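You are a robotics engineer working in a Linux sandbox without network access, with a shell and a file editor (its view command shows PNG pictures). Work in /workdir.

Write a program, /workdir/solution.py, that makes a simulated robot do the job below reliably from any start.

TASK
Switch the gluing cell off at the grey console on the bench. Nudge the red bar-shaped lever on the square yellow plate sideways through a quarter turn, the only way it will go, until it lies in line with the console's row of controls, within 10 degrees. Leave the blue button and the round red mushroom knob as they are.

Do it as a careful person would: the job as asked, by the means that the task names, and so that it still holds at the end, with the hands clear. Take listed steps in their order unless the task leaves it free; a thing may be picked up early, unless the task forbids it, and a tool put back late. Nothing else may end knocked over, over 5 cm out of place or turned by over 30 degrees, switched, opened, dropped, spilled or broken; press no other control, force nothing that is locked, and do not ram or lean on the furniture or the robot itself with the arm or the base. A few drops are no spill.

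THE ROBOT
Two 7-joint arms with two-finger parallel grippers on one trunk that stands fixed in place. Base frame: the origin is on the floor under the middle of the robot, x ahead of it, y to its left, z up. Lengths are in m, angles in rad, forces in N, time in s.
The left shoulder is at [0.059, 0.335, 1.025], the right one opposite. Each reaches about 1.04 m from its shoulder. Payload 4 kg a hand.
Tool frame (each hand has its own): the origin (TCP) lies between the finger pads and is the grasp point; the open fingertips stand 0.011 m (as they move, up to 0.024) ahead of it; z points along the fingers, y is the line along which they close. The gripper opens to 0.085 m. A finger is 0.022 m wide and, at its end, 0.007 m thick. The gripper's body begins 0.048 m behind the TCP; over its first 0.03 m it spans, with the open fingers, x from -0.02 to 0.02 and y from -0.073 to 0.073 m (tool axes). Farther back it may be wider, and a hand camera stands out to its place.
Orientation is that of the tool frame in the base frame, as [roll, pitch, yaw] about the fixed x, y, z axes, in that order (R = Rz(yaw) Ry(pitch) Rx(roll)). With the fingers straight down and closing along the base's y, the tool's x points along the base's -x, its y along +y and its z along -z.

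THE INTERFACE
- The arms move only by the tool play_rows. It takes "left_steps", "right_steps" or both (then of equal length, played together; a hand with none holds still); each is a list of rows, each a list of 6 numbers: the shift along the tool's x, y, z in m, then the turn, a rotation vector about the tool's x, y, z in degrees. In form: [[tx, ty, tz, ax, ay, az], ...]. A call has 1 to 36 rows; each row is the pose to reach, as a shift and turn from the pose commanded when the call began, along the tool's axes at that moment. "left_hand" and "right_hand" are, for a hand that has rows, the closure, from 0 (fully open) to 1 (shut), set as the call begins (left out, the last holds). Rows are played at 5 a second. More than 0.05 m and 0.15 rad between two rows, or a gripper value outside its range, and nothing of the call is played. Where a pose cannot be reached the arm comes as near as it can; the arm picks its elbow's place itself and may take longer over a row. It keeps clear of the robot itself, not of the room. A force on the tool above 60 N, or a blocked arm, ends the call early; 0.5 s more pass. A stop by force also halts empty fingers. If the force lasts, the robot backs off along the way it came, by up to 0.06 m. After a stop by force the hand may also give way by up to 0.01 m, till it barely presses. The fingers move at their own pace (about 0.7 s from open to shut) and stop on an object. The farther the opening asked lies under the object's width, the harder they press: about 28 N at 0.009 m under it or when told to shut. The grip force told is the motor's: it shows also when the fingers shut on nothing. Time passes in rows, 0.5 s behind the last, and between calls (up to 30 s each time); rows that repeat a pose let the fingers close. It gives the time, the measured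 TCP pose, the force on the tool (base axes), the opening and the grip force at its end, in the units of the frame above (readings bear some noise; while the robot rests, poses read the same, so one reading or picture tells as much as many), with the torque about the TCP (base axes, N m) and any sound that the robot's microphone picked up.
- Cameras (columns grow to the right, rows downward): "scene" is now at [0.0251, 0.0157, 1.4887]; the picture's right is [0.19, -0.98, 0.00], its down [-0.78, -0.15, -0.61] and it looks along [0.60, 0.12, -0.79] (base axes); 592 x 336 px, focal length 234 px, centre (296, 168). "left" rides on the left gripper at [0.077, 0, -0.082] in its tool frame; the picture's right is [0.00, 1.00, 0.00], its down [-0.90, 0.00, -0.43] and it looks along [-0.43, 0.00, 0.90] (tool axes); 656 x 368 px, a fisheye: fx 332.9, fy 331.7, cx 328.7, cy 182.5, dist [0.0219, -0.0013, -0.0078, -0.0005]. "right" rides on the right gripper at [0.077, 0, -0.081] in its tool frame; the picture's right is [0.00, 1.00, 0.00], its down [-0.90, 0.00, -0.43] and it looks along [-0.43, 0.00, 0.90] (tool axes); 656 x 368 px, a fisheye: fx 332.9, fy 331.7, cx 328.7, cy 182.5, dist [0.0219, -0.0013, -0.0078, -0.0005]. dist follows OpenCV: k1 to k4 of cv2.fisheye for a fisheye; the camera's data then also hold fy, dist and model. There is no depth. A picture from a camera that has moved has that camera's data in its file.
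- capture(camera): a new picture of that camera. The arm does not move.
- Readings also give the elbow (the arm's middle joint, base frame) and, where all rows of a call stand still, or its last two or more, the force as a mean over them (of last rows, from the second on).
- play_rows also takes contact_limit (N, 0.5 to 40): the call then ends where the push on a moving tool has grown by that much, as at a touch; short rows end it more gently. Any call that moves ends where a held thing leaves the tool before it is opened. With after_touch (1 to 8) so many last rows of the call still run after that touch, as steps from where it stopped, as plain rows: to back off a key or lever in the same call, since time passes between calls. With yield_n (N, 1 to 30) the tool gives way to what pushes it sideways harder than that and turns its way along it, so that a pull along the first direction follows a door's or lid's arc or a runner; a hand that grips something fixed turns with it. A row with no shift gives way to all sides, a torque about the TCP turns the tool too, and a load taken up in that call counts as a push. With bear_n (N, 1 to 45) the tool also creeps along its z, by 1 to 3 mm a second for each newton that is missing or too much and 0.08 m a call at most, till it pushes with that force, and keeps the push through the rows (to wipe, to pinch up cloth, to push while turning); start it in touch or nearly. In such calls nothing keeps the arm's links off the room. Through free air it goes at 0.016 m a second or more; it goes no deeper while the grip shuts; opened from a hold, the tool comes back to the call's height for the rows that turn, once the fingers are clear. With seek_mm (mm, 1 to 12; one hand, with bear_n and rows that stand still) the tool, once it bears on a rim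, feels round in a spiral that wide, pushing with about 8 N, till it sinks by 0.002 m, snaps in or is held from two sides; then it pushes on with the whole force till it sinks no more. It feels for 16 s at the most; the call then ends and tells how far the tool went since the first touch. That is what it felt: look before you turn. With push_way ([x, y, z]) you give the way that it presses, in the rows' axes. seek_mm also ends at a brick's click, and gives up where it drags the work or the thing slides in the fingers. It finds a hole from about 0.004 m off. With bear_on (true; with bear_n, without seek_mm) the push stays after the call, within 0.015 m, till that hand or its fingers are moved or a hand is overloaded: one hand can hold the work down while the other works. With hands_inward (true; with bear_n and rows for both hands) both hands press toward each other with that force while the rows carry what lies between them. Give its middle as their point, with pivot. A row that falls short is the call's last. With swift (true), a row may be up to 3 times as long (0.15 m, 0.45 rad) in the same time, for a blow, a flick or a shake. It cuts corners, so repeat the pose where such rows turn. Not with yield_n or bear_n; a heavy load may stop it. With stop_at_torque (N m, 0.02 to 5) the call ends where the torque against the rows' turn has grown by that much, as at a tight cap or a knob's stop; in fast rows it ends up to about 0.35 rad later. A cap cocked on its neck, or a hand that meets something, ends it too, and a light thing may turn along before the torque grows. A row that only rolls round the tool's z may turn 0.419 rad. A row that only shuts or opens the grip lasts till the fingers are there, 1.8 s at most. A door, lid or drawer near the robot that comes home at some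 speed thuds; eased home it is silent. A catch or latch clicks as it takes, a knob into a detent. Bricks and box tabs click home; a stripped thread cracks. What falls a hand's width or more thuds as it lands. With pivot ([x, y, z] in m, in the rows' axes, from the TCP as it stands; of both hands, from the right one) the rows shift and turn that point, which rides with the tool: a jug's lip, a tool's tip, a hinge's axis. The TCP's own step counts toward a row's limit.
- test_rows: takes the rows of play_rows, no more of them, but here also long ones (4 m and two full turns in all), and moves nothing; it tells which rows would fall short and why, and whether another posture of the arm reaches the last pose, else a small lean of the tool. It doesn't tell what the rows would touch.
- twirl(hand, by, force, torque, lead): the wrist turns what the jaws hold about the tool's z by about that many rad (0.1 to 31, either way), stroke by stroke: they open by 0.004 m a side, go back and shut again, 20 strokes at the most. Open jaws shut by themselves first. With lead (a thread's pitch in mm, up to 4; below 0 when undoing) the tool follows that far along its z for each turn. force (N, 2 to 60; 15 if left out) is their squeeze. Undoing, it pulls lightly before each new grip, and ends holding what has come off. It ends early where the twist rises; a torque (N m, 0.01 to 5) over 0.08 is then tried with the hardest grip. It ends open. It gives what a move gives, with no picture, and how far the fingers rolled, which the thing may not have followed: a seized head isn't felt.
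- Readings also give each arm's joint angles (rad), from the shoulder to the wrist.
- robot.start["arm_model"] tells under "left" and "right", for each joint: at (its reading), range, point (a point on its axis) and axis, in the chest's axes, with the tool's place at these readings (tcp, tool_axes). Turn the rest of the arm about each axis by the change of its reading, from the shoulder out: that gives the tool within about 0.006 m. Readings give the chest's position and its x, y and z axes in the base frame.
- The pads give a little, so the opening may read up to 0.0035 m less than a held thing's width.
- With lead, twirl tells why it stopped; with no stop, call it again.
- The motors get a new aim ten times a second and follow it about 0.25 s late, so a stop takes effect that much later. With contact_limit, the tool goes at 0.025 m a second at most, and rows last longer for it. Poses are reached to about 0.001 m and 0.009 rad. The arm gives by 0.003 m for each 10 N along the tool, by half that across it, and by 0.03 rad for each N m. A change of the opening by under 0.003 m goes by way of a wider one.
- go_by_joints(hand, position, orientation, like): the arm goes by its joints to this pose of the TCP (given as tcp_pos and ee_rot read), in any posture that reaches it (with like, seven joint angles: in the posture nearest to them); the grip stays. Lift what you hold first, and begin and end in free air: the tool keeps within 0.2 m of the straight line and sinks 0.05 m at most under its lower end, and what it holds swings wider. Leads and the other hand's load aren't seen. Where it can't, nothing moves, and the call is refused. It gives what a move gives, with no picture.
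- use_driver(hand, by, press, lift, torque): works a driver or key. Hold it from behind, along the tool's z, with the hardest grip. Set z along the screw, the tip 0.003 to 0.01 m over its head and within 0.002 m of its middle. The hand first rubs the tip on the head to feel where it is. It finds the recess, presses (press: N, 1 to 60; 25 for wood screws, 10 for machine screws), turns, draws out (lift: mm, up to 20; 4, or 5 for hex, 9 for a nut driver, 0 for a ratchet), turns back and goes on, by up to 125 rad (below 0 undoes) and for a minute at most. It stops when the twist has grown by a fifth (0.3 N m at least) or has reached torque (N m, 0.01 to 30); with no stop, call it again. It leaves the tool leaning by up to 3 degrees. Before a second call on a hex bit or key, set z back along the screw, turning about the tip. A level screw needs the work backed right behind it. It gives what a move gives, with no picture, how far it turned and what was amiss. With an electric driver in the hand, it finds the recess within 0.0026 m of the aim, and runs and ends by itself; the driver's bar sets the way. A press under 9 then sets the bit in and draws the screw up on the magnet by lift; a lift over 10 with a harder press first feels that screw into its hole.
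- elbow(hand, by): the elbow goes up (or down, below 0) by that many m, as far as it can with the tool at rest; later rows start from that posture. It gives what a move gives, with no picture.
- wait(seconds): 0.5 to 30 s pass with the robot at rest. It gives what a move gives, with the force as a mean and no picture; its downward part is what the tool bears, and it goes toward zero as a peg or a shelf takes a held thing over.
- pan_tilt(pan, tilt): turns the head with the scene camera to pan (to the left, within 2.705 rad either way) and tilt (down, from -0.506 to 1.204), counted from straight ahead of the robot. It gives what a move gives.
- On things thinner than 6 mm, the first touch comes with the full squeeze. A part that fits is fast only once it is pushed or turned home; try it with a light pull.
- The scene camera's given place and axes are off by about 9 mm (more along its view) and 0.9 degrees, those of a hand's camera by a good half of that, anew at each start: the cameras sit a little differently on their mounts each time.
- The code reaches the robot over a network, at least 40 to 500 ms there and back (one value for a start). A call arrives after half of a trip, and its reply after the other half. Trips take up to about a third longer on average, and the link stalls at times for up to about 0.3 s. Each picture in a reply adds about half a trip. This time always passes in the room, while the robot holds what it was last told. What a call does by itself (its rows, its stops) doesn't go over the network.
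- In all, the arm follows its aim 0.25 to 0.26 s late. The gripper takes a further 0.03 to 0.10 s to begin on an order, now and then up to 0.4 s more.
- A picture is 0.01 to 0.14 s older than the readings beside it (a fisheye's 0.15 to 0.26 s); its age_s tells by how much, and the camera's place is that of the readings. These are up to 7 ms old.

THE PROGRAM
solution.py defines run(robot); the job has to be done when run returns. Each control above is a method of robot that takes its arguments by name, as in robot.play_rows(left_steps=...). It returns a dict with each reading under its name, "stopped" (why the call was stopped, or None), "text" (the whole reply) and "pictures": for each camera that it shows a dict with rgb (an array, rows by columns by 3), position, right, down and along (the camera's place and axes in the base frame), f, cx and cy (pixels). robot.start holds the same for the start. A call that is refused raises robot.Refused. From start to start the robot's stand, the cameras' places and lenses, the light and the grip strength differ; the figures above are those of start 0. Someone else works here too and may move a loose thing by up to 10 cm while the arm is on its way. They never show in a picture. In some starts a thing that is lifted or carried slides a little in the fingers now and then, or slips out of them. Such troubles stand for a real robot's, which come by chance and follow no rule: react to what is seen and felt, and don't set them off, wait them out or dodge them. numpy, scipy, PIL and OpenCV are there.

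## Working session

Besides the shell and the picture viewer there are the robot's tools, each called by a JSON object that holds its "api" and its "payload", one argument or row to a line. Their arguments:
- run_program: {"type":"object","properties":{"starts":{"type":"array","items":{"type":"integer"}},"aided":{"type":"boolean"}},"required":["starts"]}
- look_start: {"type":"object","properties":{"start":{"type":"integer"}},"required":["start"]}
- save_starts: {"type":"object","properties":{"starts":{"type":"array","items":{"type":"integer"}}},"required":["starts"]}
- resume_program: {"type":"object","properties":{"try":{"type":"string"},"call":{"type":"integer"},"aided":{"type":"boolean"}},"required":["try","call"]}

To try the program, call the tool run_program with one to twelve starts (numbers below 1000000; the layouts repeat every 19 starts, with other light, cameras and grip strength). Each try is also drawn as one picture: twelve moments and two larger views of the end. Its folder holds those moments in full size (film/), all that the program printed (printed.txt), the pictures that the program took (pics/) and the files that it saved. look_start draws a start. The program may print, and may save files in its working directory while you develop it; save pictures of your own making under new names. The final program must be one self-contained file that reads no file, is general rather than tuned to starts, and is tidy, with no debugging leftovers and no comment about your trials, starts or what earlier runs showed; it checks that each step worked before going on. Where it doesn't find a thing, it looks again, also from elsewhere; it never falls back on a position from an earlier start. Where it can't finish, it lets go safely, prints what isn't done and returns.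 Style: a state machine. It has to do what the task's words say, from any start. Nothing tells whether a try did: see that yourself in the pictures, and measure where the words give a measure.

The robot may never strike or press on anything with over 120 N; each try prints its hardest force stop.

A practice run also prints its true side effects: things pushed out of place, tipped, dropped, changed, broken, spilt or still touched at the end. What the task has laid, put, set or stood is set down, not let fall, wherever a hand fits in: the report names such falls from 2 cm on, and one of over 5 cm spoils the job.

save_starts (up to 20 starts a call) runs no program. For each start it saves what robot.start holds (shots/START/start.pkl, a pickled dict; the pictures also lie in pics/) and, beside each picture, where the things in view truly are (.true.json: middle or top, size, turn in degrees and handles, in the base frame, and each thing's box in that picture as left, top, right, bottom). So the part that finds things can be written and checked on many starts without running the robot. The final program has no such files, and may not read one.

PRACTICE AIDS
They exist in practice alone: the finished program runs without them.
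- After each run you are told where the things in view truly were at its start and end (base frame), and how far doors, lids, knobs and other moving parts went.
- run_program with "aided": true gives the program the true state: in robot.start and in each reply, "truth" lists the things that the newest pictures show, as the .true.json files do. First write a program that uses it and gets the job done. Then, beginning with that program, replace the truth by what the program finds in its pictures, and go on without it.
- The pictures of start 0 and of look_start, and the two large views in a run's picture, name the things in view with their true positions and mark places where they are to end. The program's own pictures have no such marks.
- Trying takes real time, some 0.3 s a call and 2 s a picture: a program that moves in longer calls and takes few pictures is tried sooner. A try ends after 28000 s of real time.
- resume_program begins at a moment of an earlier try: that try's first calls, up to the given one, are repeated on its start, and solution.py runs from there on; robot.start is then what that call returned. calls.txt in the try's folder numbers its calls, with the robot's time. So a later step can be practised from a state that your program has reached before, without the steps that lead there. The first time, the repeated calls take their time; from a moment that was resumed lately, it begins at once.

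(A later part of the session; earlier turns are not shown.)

```bash
cd /workdir && cmp solution.py final.py && echo same && wc -l solution.py && ls runs | tail -15 && ls runs/012_start12364 && cat runs/012_start12364/printed.txt && cat solution.py
```

```text
same
536 solution.py
010_start9
011_start1
011_start2
012_start10462
012_start11413
012_start12364
012_start1900
012_start2853
012_start3804
012_start4755
012_start5706
012_start6657
012_start7608
012_start8560
012_start9511
calls.txt
film
film.png
pics
printed.txt
solution.py
Angle between lever and row: 89 degrees.
Angle between lever and row: 1 degrees.
Done: the lever lies in line with the row of controls.
"""Switch the gluing cell off: nudge the red lever in line with the row of controls.

FIND     locates the console roughly by its colours
SEARCH   looks again with the head turned and from other places of the hands
APPROACH brings a hand, fingers shut and camera uppermost, over the console
SURVEY   picks out the square plate with the hand's camera
MEASURE  fits the plate's place, and the camera's mounting error, to several views
CHECK    measures the angle between the lever and the row
NUDGE    sweeps one end of the lever round with the fingertips
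RECOVER  backs off after a step that went wrong, and begins again
LEAVE    takes the hand clear
"""
from collections import namedtuple

import cv2
import numpy as np
from scipy.optimize import least_squares
from scipy.spatial.transform import Rotation
from scipy.stats import theilslopes

UP = np.array([0.0, 0.0, 1.0])
QUARTER = np.pi / 2

# The console's parts (m); heights count from the yellow plate.
PLATE_SIDE = 0.066
BUTTON_SPACING = 0.076
HUB_RADIUS, HUB_HEIGHT = 0.019, 0.005
BAR_HALF_LENGTH, BAR_HALF_WIDTH, BAR_HEIGHT = 0.022, 0.005, 0.028

# The corner of the shut fingertips that does the pushing, in the tool frame (m).
TIP_CORNER = np.array([0.011, 0.007, 0.024])

TILT = np.radians(30)        # lean of the fingers away from the robot
SKEW = np.radians(20)        # heading off the row, so the bar's tail clears the fingers
OVERRUN = np.radians(8)      # sweep past the row, to take up the arm's give
IN_LINE = np.radians(5)
PUSH_RADIUS, PUSH_HEIGHT, PUSH_GAP, HOVER = 0.015, 0.021, 0.009, 0.04
TRAVEL_HEIGHT = 0.26         # of the TCP over the console
TOUCH_LIMIT, PUSH_LIMIT = 6.0, 14.0
MOST_NUDGES, MOST_TROUBLES = 5, 3

# Views of the hand's camera: the fingers' tilt and roll (degrees), the target's distance (m)
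# and its angle above the picture's middle (degrees), where the fingers do not hide it.
SURVEY_VIEWS = [(30, 0, 0.34, 4), (30, 0, 0.40, 12), (40, 30, 0.38, 4), (40, -30, 0.38, 4)]
MEASURE_VIEWS = [(40, 0, 0.28, 10), (30, 35, 0.24, 11), (30, -35, 0.24, 11), (20, 0, 0.22, 12),
                 (25, -20, 0.27, 11), (25, 20, 0.27, 11), (25, -50, 0.25, 11)]
CHECK_VIEWS = [(20, 0, 0.22, 12), (20, 20, 0.24, 12), (30, -20, 0.24, 11)]

# Searching: the head's pan and tilt, and the hands' shift (m) and forward lean (rad).
HEAD_VIEWS = [(0.8, 0.8), (-0.8, 0.8), (0.0, 0.5), (0.0, 0.9)]
HAND_PEEKS = [((0.0, 0.0, 0.05), 0.2), ((-0.06, 0.0, 0.02), 0.0), ((0.0, 0.0, 0.09), 0.1)]

Console = namedtuple("Console", "controls_seen place row")
Plate = namedtuple("Plate", "centre row camera_shift camera_turn")


class Trouble(Exception):
    """A step did not work out."""


def level(angle):
    return np.array([np.cos(angle), np.sin(angle), 0.0])


def bearing(vector):
    return np.arctan2(vector[1], vector[0])


def wrap(angle, period):
    return (angle + period / 2) % period - period / 2


def turn(rotation_vector):
    return Rotation.from_rotvec(rotation_vector).as_matrix()


def tool_axes(heading, tilt, roll=0.0):
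    """Fingers down and leaning toward the heading, with the camera on their upper side."""
    x = level(heading) * np.cos(tilt) + UP * np.sin(tilt)
    z = level(heading) * np.sin(tilt) - UP * np.cos(tilt)
    return np.column_stack([x, np.cross(z, x), z]) @ turn(UP * roll)


# ---------------------------------------------------------------- seeing

class Picture:
    """A picture with its camera's geometry and its white-balanced colour classes."""

    def __init__(self, data):
        self.position = np.array(data["position"], float)
        self.axes = np.column_stack([data["right"], data["down"], data["along"]])
        self.focal = np.array([data["f"], data.get("fy", data["f"])], float)
        self.centre = np.array([data["cx"], data["cy"]], float)
        self.dist = data["dist"] if data.get("model") == "fisheye" else None
        rgb = np.asarray(data["rgb"], np.float32)
        glare = rgb.max(2) > 248
        usable = rgb[(rgb.max(2) > 50) & ~glare]
        if len(usable):
            cast = np.median(usable / usable.mean(1, keepdims=True), axis=0).clip(0.5)
            rgb = np.minimum(rgb / cast, 255 / cast.max())
        r, g, b = np.moveaxis(rgb, 2, 0)
        # Colours are paler in glare, so less is asked of them there.
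        brightness = (rgb.max(2) + 20) * np.where(glare, 0.55, 1.0)
        self.yellowness = np.minimum(r, g) - b
        self.red = (r - g > np.maximum(0.3 * brightness, g - b)) & (r - b > 0.25 * brightness)
        self.yellow = (self.yellowness > 0.25 * brightness) & ~self.red
        self.blue = (b - r > 0.27 * brightness) & (b > g)

    def stretch(self, angle):
        return 1 + sum(k * angle ** (2 * i + 2) for i, k in enumerate(self.dist))

    def ground(self, pixels):
        """Where pixels fall on the level plane 1 m under the camera, as seen from it."""
        xy = (np.asarray(pixels, float) - self.centre) / self.focal
        if self.dist is not None:
            angle = radius = np.linalg.norm(xy, axis=-1, keepdims=True) + 1e-9
            for _ in range(8):
                angle = radius / self.stretch(angle)
            xy = xy * np.tan(angle) / radius
        rays = np.concatenate([xy, np.ones_like(xy[..., :1])], -1) @ self.axes.T
        return rays / np.maximum(-rays[..., 2:], 0.05)

    def sample(self, layer, rays):
        """A layer's values along a grid of rays given in the base frame."""
        local = rays @ self.axes
        xy = local[..., :2] / local[..., 2:]
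        if self.dist is not None:
            radius = np.linalg.norm(xy, axis=-1, keepdims=True) + 1e-9
            angle = np.arctan(radius)
            xy = xy * angle * self.stretch(angle) / radius
        pixels = (xy * self.focal + self.centre).astype(np.float32)
        return cv2.remap(layer.astype(np.float32), pixels, None, cv2.INTER_LINEAR)


def blobs(mask, least):
    count, labels, stats, _ = cv2.connectedComponentsWithStats(mask.astype(np.uint8))
    for i in range(1, count):
        if stats[i, cv2.CC_STAT_AREA] >= least:
            rows, columns = np.nonzero(labels == i)
            yield np.column_stack([columns, rows])


def red_on_yellow(picture, least):
    """For each red thing on a yellow ground: the yellow's level outline and the red's middle."""
    warm = cv2.dilate((picture.red | picture.yellow).astype(np.uint8), np.ones((3, 3)))
    for pixels in blobs(warm, 6 * least):
        red = pixels[picture.red[pixels[:, 1], pixels[:, 0]]]
        yellow = pixels[picture.yellow[pixels[:, 1], pixels[:, 0]]]
        if min(len(red), len(yellow)) >= least:
            outline = cv2.convexHull(picture.ground(yellow)[:, :2].astype(np.float32))
            yield outline, picture.ground(red.mean(0))[:2]


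def find_consoles(picture):
    """Blue buttons with a red-on-yellow control on one or both sides, placed by their spacing."""
    controls = [cv2.minAreaRect(outline) for outline, _ in red_on_yellow(picture, 5)]
    for pixels in blobs(picture.blue, 3):
        button = picture.ground(pixels.mean(0))
        width = np.sqrt(len(pixels)) * np.linalg.norm(button) ** 1.5 / picture.focal[0]
        beside = []
        for middle, sides, _ in controls:
            offset = middle - button[:2]
            gap = np.linalg.norm(offset)
            if 0.5 * gap < np.mean(sides) < 1.2 * gap and 0.08 * gap < width < 0.5 * gap:
                beside.append(offset)
        if len(beside) == 2 and np.linalg.norm(sum(beside)) < 0.7 * np.linalg.norm(beside[0]):
            step = (beside[0] - beside[1]) / 2
        elif len(beside) == 1:
            step = beside[0]
        else:
            continue
        place = picture.position + button * BUTTON_SPACING / np.linalg.norm(step)
        if place[2] > 0.3 and np.linalg.norm(place[:2]) < 1.3:
            yield Console(len(beside), place, bearing(step))


def best_console(pictures):
    """The most complete sighting, and of those the one that agrees best with the others."""
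    found = [console for picture in pictures for console in find_consoles(picture)]

    def merit(console):
        return console.controls_seen, -sum(np.linalg.norm(console.place - c.place) for c in found)

    return max(found, key=merit, default=None)


def plate_edge(picture, middle, side, direction):
    """One edge of the plate to a fraction of a pixel, as normal and offset on the level plane."""
    out, along = level(direction), level(direction + QUARTER)
    steps = np.linspace(-0.38, 0.38, 25) * side
    depths = np.linspace(0.43, 0.57, 29) * side
    rays = middle + steps[:, None, None] * along + depths[:, None] * out
    profiles = picture.sample(picture.yellowness, rays)
    inside, outside = profiles[:, :5].mean(1), profiles[:, -5:].mean(1)
    contrast = inside - outside
    good = contrast > max(20, 0.75 * np.percentile(contrast, 80))
    if good.sum() < 10:
        return None
    share = (profiles[good].mean(1) - outside[good]) / contrast[good]
    crossing = depths[0] + share * (depths[-1] - depths[0])
    slope, offset = theilslopes(crossing, steps[good], method="joint")[:2]
    normal = (out - slope * along)[:2]
    return normal, offset + normal @ middle[:2]


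def find_plate(picture, row):
    """Rays through the square plate's corners, anticlockwise from the row, or None."""
    for outline, red_middle in red_on_yellow(picture, 100):
        middle, sides, degrees = cv2.minAreaRect(outline)
        side = np.mean(sides)
        square = min(sides) > 0.85 * max(sides) and cv2.contourArea(outline) > 0.88 * side ** 2
        if not square or np.linalg.norm(red_middle - middle) > 0.3 * side:
            continue
        first = row + wrap(np.radians(degrees) - row, QUARTER)
        edges = [plate_edge(picture, np.append(middle, -1), side, first + i * QUARTER)
                 for i in range(4)]
        if all(edges):
            return np.array([np.append(np.linalg.solve([a[0], b[0]], [a[1], b[1]]), -1)
                             for a, b in zip(edges, edges[1:] + edges[:1])])
    return None


def plate_by_size(picture, corners):
    """The plate's place from one view, going by how large it looks."""
    side = np.linalg.norm(corners - np.roll(corners, 1, 0), axis=1).mean()
    centre = picture.position + corners.mean(0) * PLATE_SIDE / side
    row = bearing(corners[0] + corners[3] - corners[1] - corners[2])
    return Plate(centre, row, np.zeros(3), np.zeros(3))


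def fit_plate(sightings, guess):
    """The plate and the camera's mounting error that explain all views, and the miss in pixels."""
    def unit(vectors):
        return vectors / np.linalg.norm(vectors, axis=1, keepdims=True)

    def misses(x):
        centre, row, side, shift, twist = x[:3], x[3], x[4], x[5:8], x[8:]
        corners = centre + side / np.sqrt(2) * np.array(
            [level(row + (i + 0.5) * QUARTER) for i in range(4)])
        return np.ravel([
            picture.focal[0] * (unit(((corners - picture.position) @ picture.axes - shift)
                                     @ turn(twist)) - unit(rays @ picture.axes))
            for picture, rays in sightings])

    def cost(x):
        expected = [(x[4] - PLATE_SIDE) / 0.002, *x[5:8] / 0.004, *x[8:] / 0.007]
        return np.concatenate([misses(x) / 0.3, expected])

    start = np.array([*guess.centre, guess.row, PLATE_SIDE, *np.zeros(6)])
    x = least_squares(cost, start, x_scale=0.01).x
    return Plate(x[:3], x[3], x[5:8], x[8:]), np.abs(misses(x)).max()


def lever_angle(picture, plate):
    """The bar's angle from the row, by matching its outline to the red, or None."""
    pitch, half = 0.00025, 180
    eye = picture.position + picture.axes @ plate.camera_shift - plate.centre
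    grid = np.arange(-half, half + 1) * pitch
    points = np.stack([*np.meshgrid(grid, grid), np.zeros((len(grid), len(grid)))], -1)
    untwist = picture.axes @ turn(plate.camera_turn) @ picture.axes.T
    red = picture.sample(picture.red, (points - eye) @ untwist)
    red = cv2.morphologyEx(red, cv2.MORPH_CLOSE, np.ones((15, 15))) > 0.5

    def silhouette(footprint, heights):
        solid = np.array([point + UP * height for point in footprint for height in heights])
        flat = eye + (solid - eye) * eye[2] / (eye[2] - solid[:, 2:])
        outline = cv2.convexHull(np.round(flat[:, :2] / pitch + half).astype(np.int32))
        return cv2.fillConvexPoly(np.zeros(red.shape, np.uint8), outline, 1) > 0

    hub = silhouette([HUB_RADIUS * level(a) for a in np.linspace(0, 2 * np.pi, 40)],
                     (0, HUB_HEIGHT))

    def overlap(angle):
        along, across = level(plate.row + angle), level(plate.row + angle + QUARTER)
        footprint = [i * BAR_HALF_LENGTH * along + j * BAR_HALF_WIDTH * across
                     for i in (-1, 1) for j in (-1, 1)]
        lever = hub | silhouette(footprint, (HUB_HEIGHT, BAR_HEIGHT))
        return (lever & red).sum() / (lever | red).sum()

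    angles = np.radians(np.arange(-90, 90))
    overlaps = np.array([overlap(angle) for angle in angles])
    if overlaps.max() < 0.8 or overlaps.max() - np.median(overlaps) < 0.06:
        return None
    return angles[overlaps.argmax()]


# ---------------------------------------------------------------- moving

class Arm:
    """One arm, moved to poses in the base frame with a guard on the force."""

    def __init__(self, robot, name):
        self.robot, self.name, self.readings = robot, name, robot.start
        self.model = robot.start["arm_model"][name]
        self.aim = position, axes = self.pose()
        camera = robot.start["pictures"][name]
        self.eye, self.along, self.down = np.array(
            [camera["position"] - position, camera["along"], camera["down"]]) @ axes

    def pose(self):
        return (np.array(self.readings[self.name + "_tcp_pos"]),
                Rotation.from_euler("xyz", self.readings[self.name + "_ee_rot"]).as_matrix())

    def shoulder(self):
        start = self.robot.start
        return start["chest position"] + np.dot(self.model["point"][1], start["chest axes"])

    def look(self):
        return Picture(self.robot.capture(camera=self.name)["pictures"][self.name])

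    def follow(self, poses, limit, closure=None):
        """Play the poses; False if a touch or a block ends the move early."""
        for first in range(0, len(poses), 34):
            part = poses[first:first + 34]
            position, axes = self.aim
            rows = [[*(axes.T @ (p - position)).tolist(),
                     *Rotation.from_matrix(axes.T @ a).as_rotvec(degrees=True).tolist()]
                    for p, a in part]
            order = {self.name + "_steps": rows + rows[-1:] * 2, "contact_limit": limit}
            if closure is not None:
                order[self.name + "_hand"] = closure
            self.readings = self.robot.play_rows(**order)
            if self.readings["stopped"]:
                self.aim = self.pose()
                return False
            self.aim = part[-1]
        return True

    def go(self, position, axes, step=0.02, limit=TOUCH_LIMIT, closure=None):
        """Move in a straight line, and make sure that the hand got there."""
        from_position, from_axes = self.aim
        shift = position - from_position
        spin = Rotation.from_matrix(from_axes.T @ axes).as_rotvec()
        count = 1 + int(max(np.linalg.norm(shift) / step, np.linalg.norm(spin) / 0.1))
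        poses = [(from_position + shift * i / count, from_axes @ turn(spin * i / count))
                 for i in range(1, count + 1)]
        if not self.follow(poses, limit, closure):
            raise Trouble("the hand was stopped on its way: " + self.readings["stopped"])
        miss = np.linalg.norm(self.pose()[0] - position)
        if miss > 0.002:
            self.aim = self.pose()
        if miss > 0.01:
            raise Trouble("the hand fell short of its goal")

    def shift(self, offset, **options):
        self.go(self.aim[0] + offset, self.aim[1], **options)

    def view(self, target, heading, tilt, roll, distance, above):
        """Take a picture of the target from one of the views."""
        tilt, roll, above = np.radians([tilt, roll, above])
        axes = tool_axes(heading, tilt, roll)
        sight = self.along * np.cos(above) - self.down * np.sin(above)
        self.go(target - axes @ (self.eye + distance * sight), axes)
        return self.look()

    def face(self, heading):
        """Shut the fingers and roll to a heading, the way that keeps the wrist off its stops."""
        position, axes = self.aim
        wanted = axes.T @ level(heading)
        sense = np.sign(np.dot(self.model["axis"][6], self.model["tool_axes"][2]))
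        wrist = self.readings[self.name + "_joint angles"][6]
        roll = sense * (wrap(wrist + sense * bearing(wanted), 2 * np.pi) - wrist)
        count = 1 + int(abs(roll) / 0.12)
        poses = [(position, axes @ turn(UP * roll * i / count)) for i in range(1, count + 1)]
        if not self.follow(poses, TOUCH_LIMIT, closure=1):
            raise Trouble("the hand was stopped while it rolled")
        if self.readings[self.name + "_grip_width"] > 0.005:
            raise Trouble("the fingers did not shut")


# ---------------------------------------------------------------- the job

class Job:
    """The state machine: each state is a method that returns the next one."""

    def __init__(self, robot):
        self.robot = robot
        self.arms = [Arm(robot, "left"), Arm(robot, "right")]
        self.arm = self.console = self.plate = self.sightings = None
        self.row = self.skew = self.travel_height = self.left_to_turn = None
        self.sense = 1               # anticlockwise from above, the usual way to off
        self.searches = self.nudges = self.troubles = 0
        self.done, self.problem = False, None

    def run(self):
        state = self.find
        while state:
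            try:
                state = state()
            except (Trouble, self.robot.Refused) as trouble:
                self.troubles += 1
                self.problem = str(trouble)
                print(f"{state.__name__}: {trouble}")
                state = None if state == self.leave else self.recover
        if self.done:
            print("Done: the lever lies in line with the row of controls.")
        else:
            print(f"Not done: the lever is not seen to be switched off ({self.problem}).")

    def view(self, target, view):
        return self.arm.view(target, self.row + self.skew, *view)

    def rise(self):
        height = self.travel_height - self.arm.aim[0][2]
        if height > 0.005:
            self.arm.shift(UP * height, limit=PUSH_LIMIT)

    def withdraw(self):
        self.arm.shift(-0.08 * self.arm.aim[1][:, 2], limit=PUSH_LIMIT)

    def find(self):
        self.console = best_console(map(Picture, self.robot.start["pictures"].values()))
        return self.approach if self.console else self.search

    def search(self):
        if self.searches == len(HAND_PEEKS):
            self.problem = "the console or its plate was not found"
            return self.leave
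        offset, lean = HAND_PEEKS[self.searches]
        self.searches += 1
        before = [arm.aim for arm in self.arms]
        pictures = []
        for arm, (position, axes) in zip(self.arms, before):
            arm.go(position + offset, turn([0, -lean, 0]) @ axes)
            pictures.append(arm.look())
        for pan, tilt in HEAD_VIEWS:
            self.robot.pan_tilt(pan=pan, tilt=tilt)
            self.robot.wait(seconds=0.5)
            pictures.append(Picture(self.robot.capture(camera="scene")["pictures"]["scene"]))
        for arm, pose in zip(self.arms, before):
            arm.go(*pose)
        self.console = best_console(pictures)
        return self.approach if self.console else self.search

    def approach(self):
        """The row is the console's free lane, so take the arm that comes most nearly along it."""
        def off_row(arm):
            return wrap(bearing(self.console.place - arm.shoulder()) - self.console.row, np.pi)

        self.arm = self.arm or min(self.arms, key=lambda arm: abs(off_row(arm)))
        self.row = bearing(self.console.place - self.arm.shoulder()) - off_row(self.arm)
        self.skew = np.clip(off_row(self.arm), -SKEW, SKEW)
        self.travel_height = self.console.place[2] + TRAVEL_HEIGHT
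        self.rise()
        self.arm.face(self.row + self.skew)
        return self.survey

    def survey(self):
        for view in SURVEY_VIEWS:
            picture = self.view(self.console.place, view)
            corners = find_plate(picture, self.row)
            if corners is not None:
                self.plate = plate_by_size(picture, corners)
                self.row = self.plate.row
                self.sightings = [(picture, corners)]
                return self.measure
        self.rise()
        return self.search

    def measure(self):
        for view in MEASURE_VIEWS:
            picture = self.view(self.plate.centre, view)
            corners = find_plate(picture, self.row)
            if corners is not None:
                self.sightings.append((picture, corners))
            if len(self.sightings) == 5:
                break
        if len(self.sightings) < 4:
            raise Trouble("too few views show the plate")
        self.plate, miss = fit_plate(self.sightings, self.plate)
        if miss > 2.5:
            raise Trouble("the views of the plate disagree")
        self.row = self.plate.row
        return self.check

    def check(self):
        for view in CHECK_VIEWS:
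            angle = lever_angle(self.view(self.plate.centre, view), self.plate)
            if angle is not None:
                break
        else:
            raise Trouble("the lever's angle cannot be read")
        print(f"Angle between lever and row: {abs(np.degrees(angle)):.0f} degrees.")
        if abs(angle) <= IN_LINE:
            self.done = True
            return self.leave
        if self.nudges == MOST_NUDGES:
            self.problem = "the lever does not follow a light push"
            return self.leave
        # A lever that has begun to turn goes on that way; else the other way is tried.
        if abs(angle) < QUARTER - np.radians(10):
            self.sense = -np.sign(angle)
        elif self.nudges:
            self.sense = -self.sense
        self.left_to_turn = -self.sense * angle % np.pi
        return self.nudge

    def nudge(self):
        self.nudges += 1
        axes = tool_axes(self.row + self.sense * SKEW, TILT)
        corner = axes @ (TIP_CORNER * [1, -self.sense, 1])

        def beside_bar(to_turn, gap=0.0):
            angle = self.row - self.sense * to_turn
            return (self.plate.centre + UP * PUSH_HEIGHT + PUSH_RADIUS * level(angle) - corner
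                    - (BAR_HALF_WIDTH + gap) * level(angle + self.sense * QUARTER))

        start = beside_bar(self.left_to_turn, PUSH_GAP)
        self.arm.go(start + UP * HOVER, axes)
        self.arm.go(start, axes, step=0.002)
        path = [beside_bar(self.left_to_turn, gap) for gap in np.arange(PUSH_GAP, 0, -0.0015)]
        count = 2 + int((self.left_to_turn + OVERRUN) / np.radians(4.5))
        path += [beside_bar(a) for a in np.linspace(self.left_to_turn, -OVERRUN, count)]
        # A stop by touch is no fault here: the lever is either home or does not go this way.
        self.arm.follow([(position, axes) for position in path], PUSH_LIMIT)
        self.arm.shift(-0.012 * level(self.row + self.sense * QUARTER / 2),
                       step=0.003, limit=PUSH_LIMIT)
        self.arm.shift(UP * HOVER)
        return self.check

    def recover(self):
        if self.troubles > MOST_TROUBLES:
            return self.leave
        if self.arm is not None:
            self.withdraw()
        return self.approach if self.console else self.search

    def leave(self):
        if self.arm is not None:
            self.withdraw()
            self.rise()
        return None


def run(robot):
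    Job(robot).run()
```

View /workdir/runs/012_start12364/film.png

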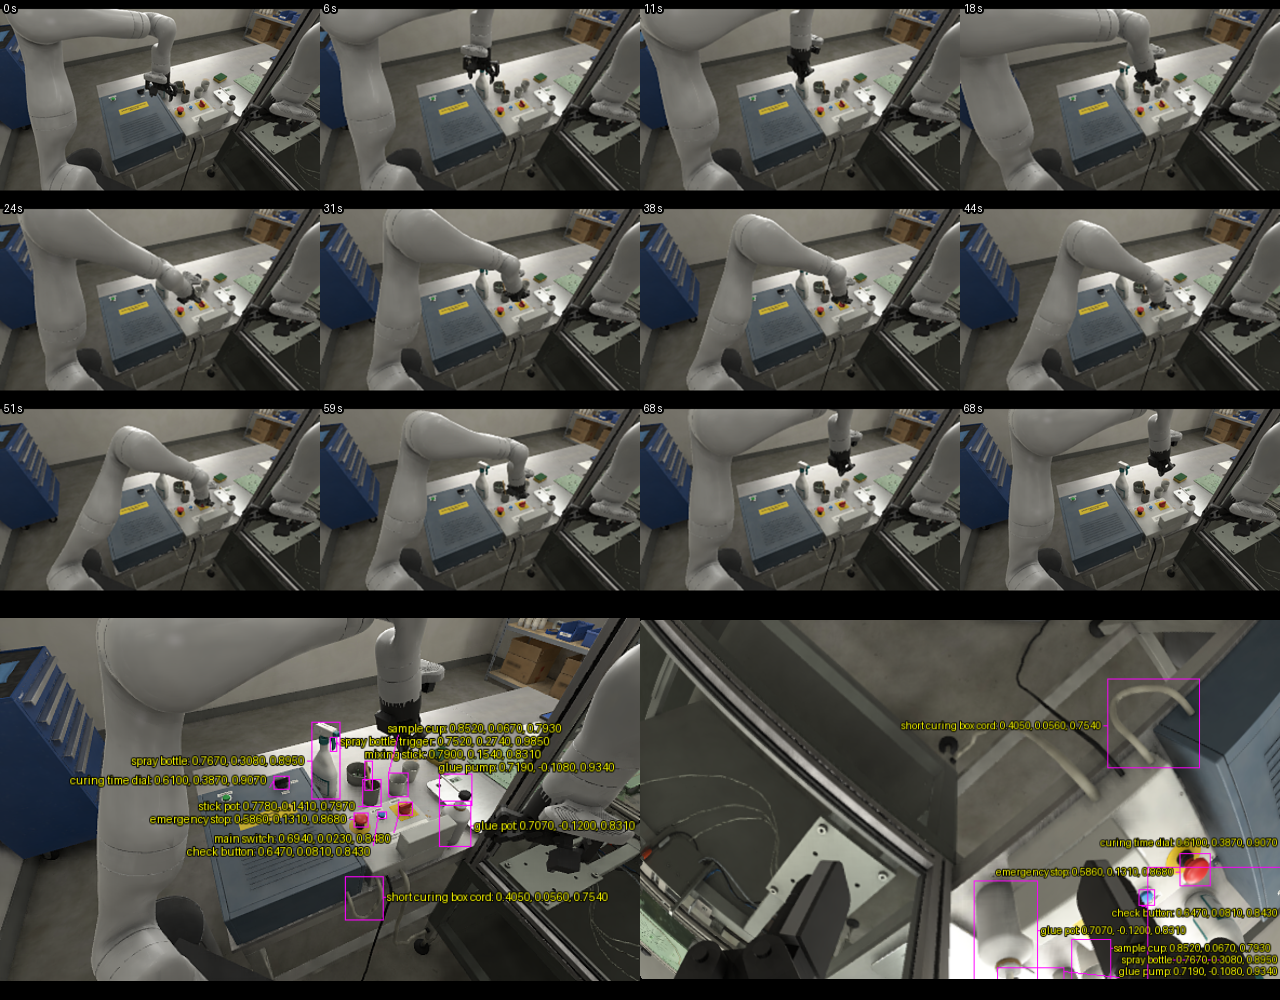

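```bash
cd /workdir && for d in runs/012_start*; do echo "$d: $(cmp -s $d/solution.py solution.py && echo same-program) | $(tr '\n' ' ' < $d/printed.txt)"; done
```

```text
runs/012_start10462: same-program | Angle between lever and row: 89 degrees. Angle between lever and row: 0 degrees. Done: the lever lies in line with the row of controls. 
runs/012_start11413: same-program | Angle between lever and row: 89 degrees. Angle between lever and row: 1 degrees. Done: the lever lies in line with the row of controls. 
runs/012_start12364: same-program | Angle between lever and row: 89 degrees. Angle between lever and row: 1 degrees. Done: the lever lies in line with the row of controls. 
runs/012_start1900: same-program | Angle between lever and row: 89 degrees. Angle between lever and row: 1 degrees. Done: the lever lies in line with the row of controls. 
runs/012_start2853: same-program | Angle between lever and row: 90 degrees. Angle between lever and row: 0 degrees. Done: the lever lies in line with the row of controls. 
runs/012_start3804: same-program | Angle between lever and row: 89 degrees. Angle between lever and row: 0 degrees. Done: the lever lies in line with the row of controls. 
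runs/012_start4755: same-program | Angle between lever and row: 89 degrees. Angle between lever and row: 0 degrees. Done: the lever lies in line with the row of controls. 
runs/012_start5706: same-program | Angle between lever and row: 89 degrees. Angle between lever and row: 1 degrees. Done: the lever lies in line with the row of controls. 
runs/012_start6657: same-program | Angle between lever and row: 89 degrees. Angle between lever and row: 0 degrees. Done: the lever lies in line with the row of controls. 
runs/012_start7608: same-program | Angle between lever and row: 90 degrees. Angle between lever and row: 1 degrees. Done: the lever lies in line with the row of controls. 
runs/012_start8560: same-program | Angle between lever and row: 90 degrees. Angle between lever and row: 0 degrees. Done: the lever lies in line with the row of controls. 
runs/012_start9511: same-program | Angle between lever and row: 88 degrees. Angle between lever and row: 1 degrees. Done: the lever lies in line with the row of controls. 
```

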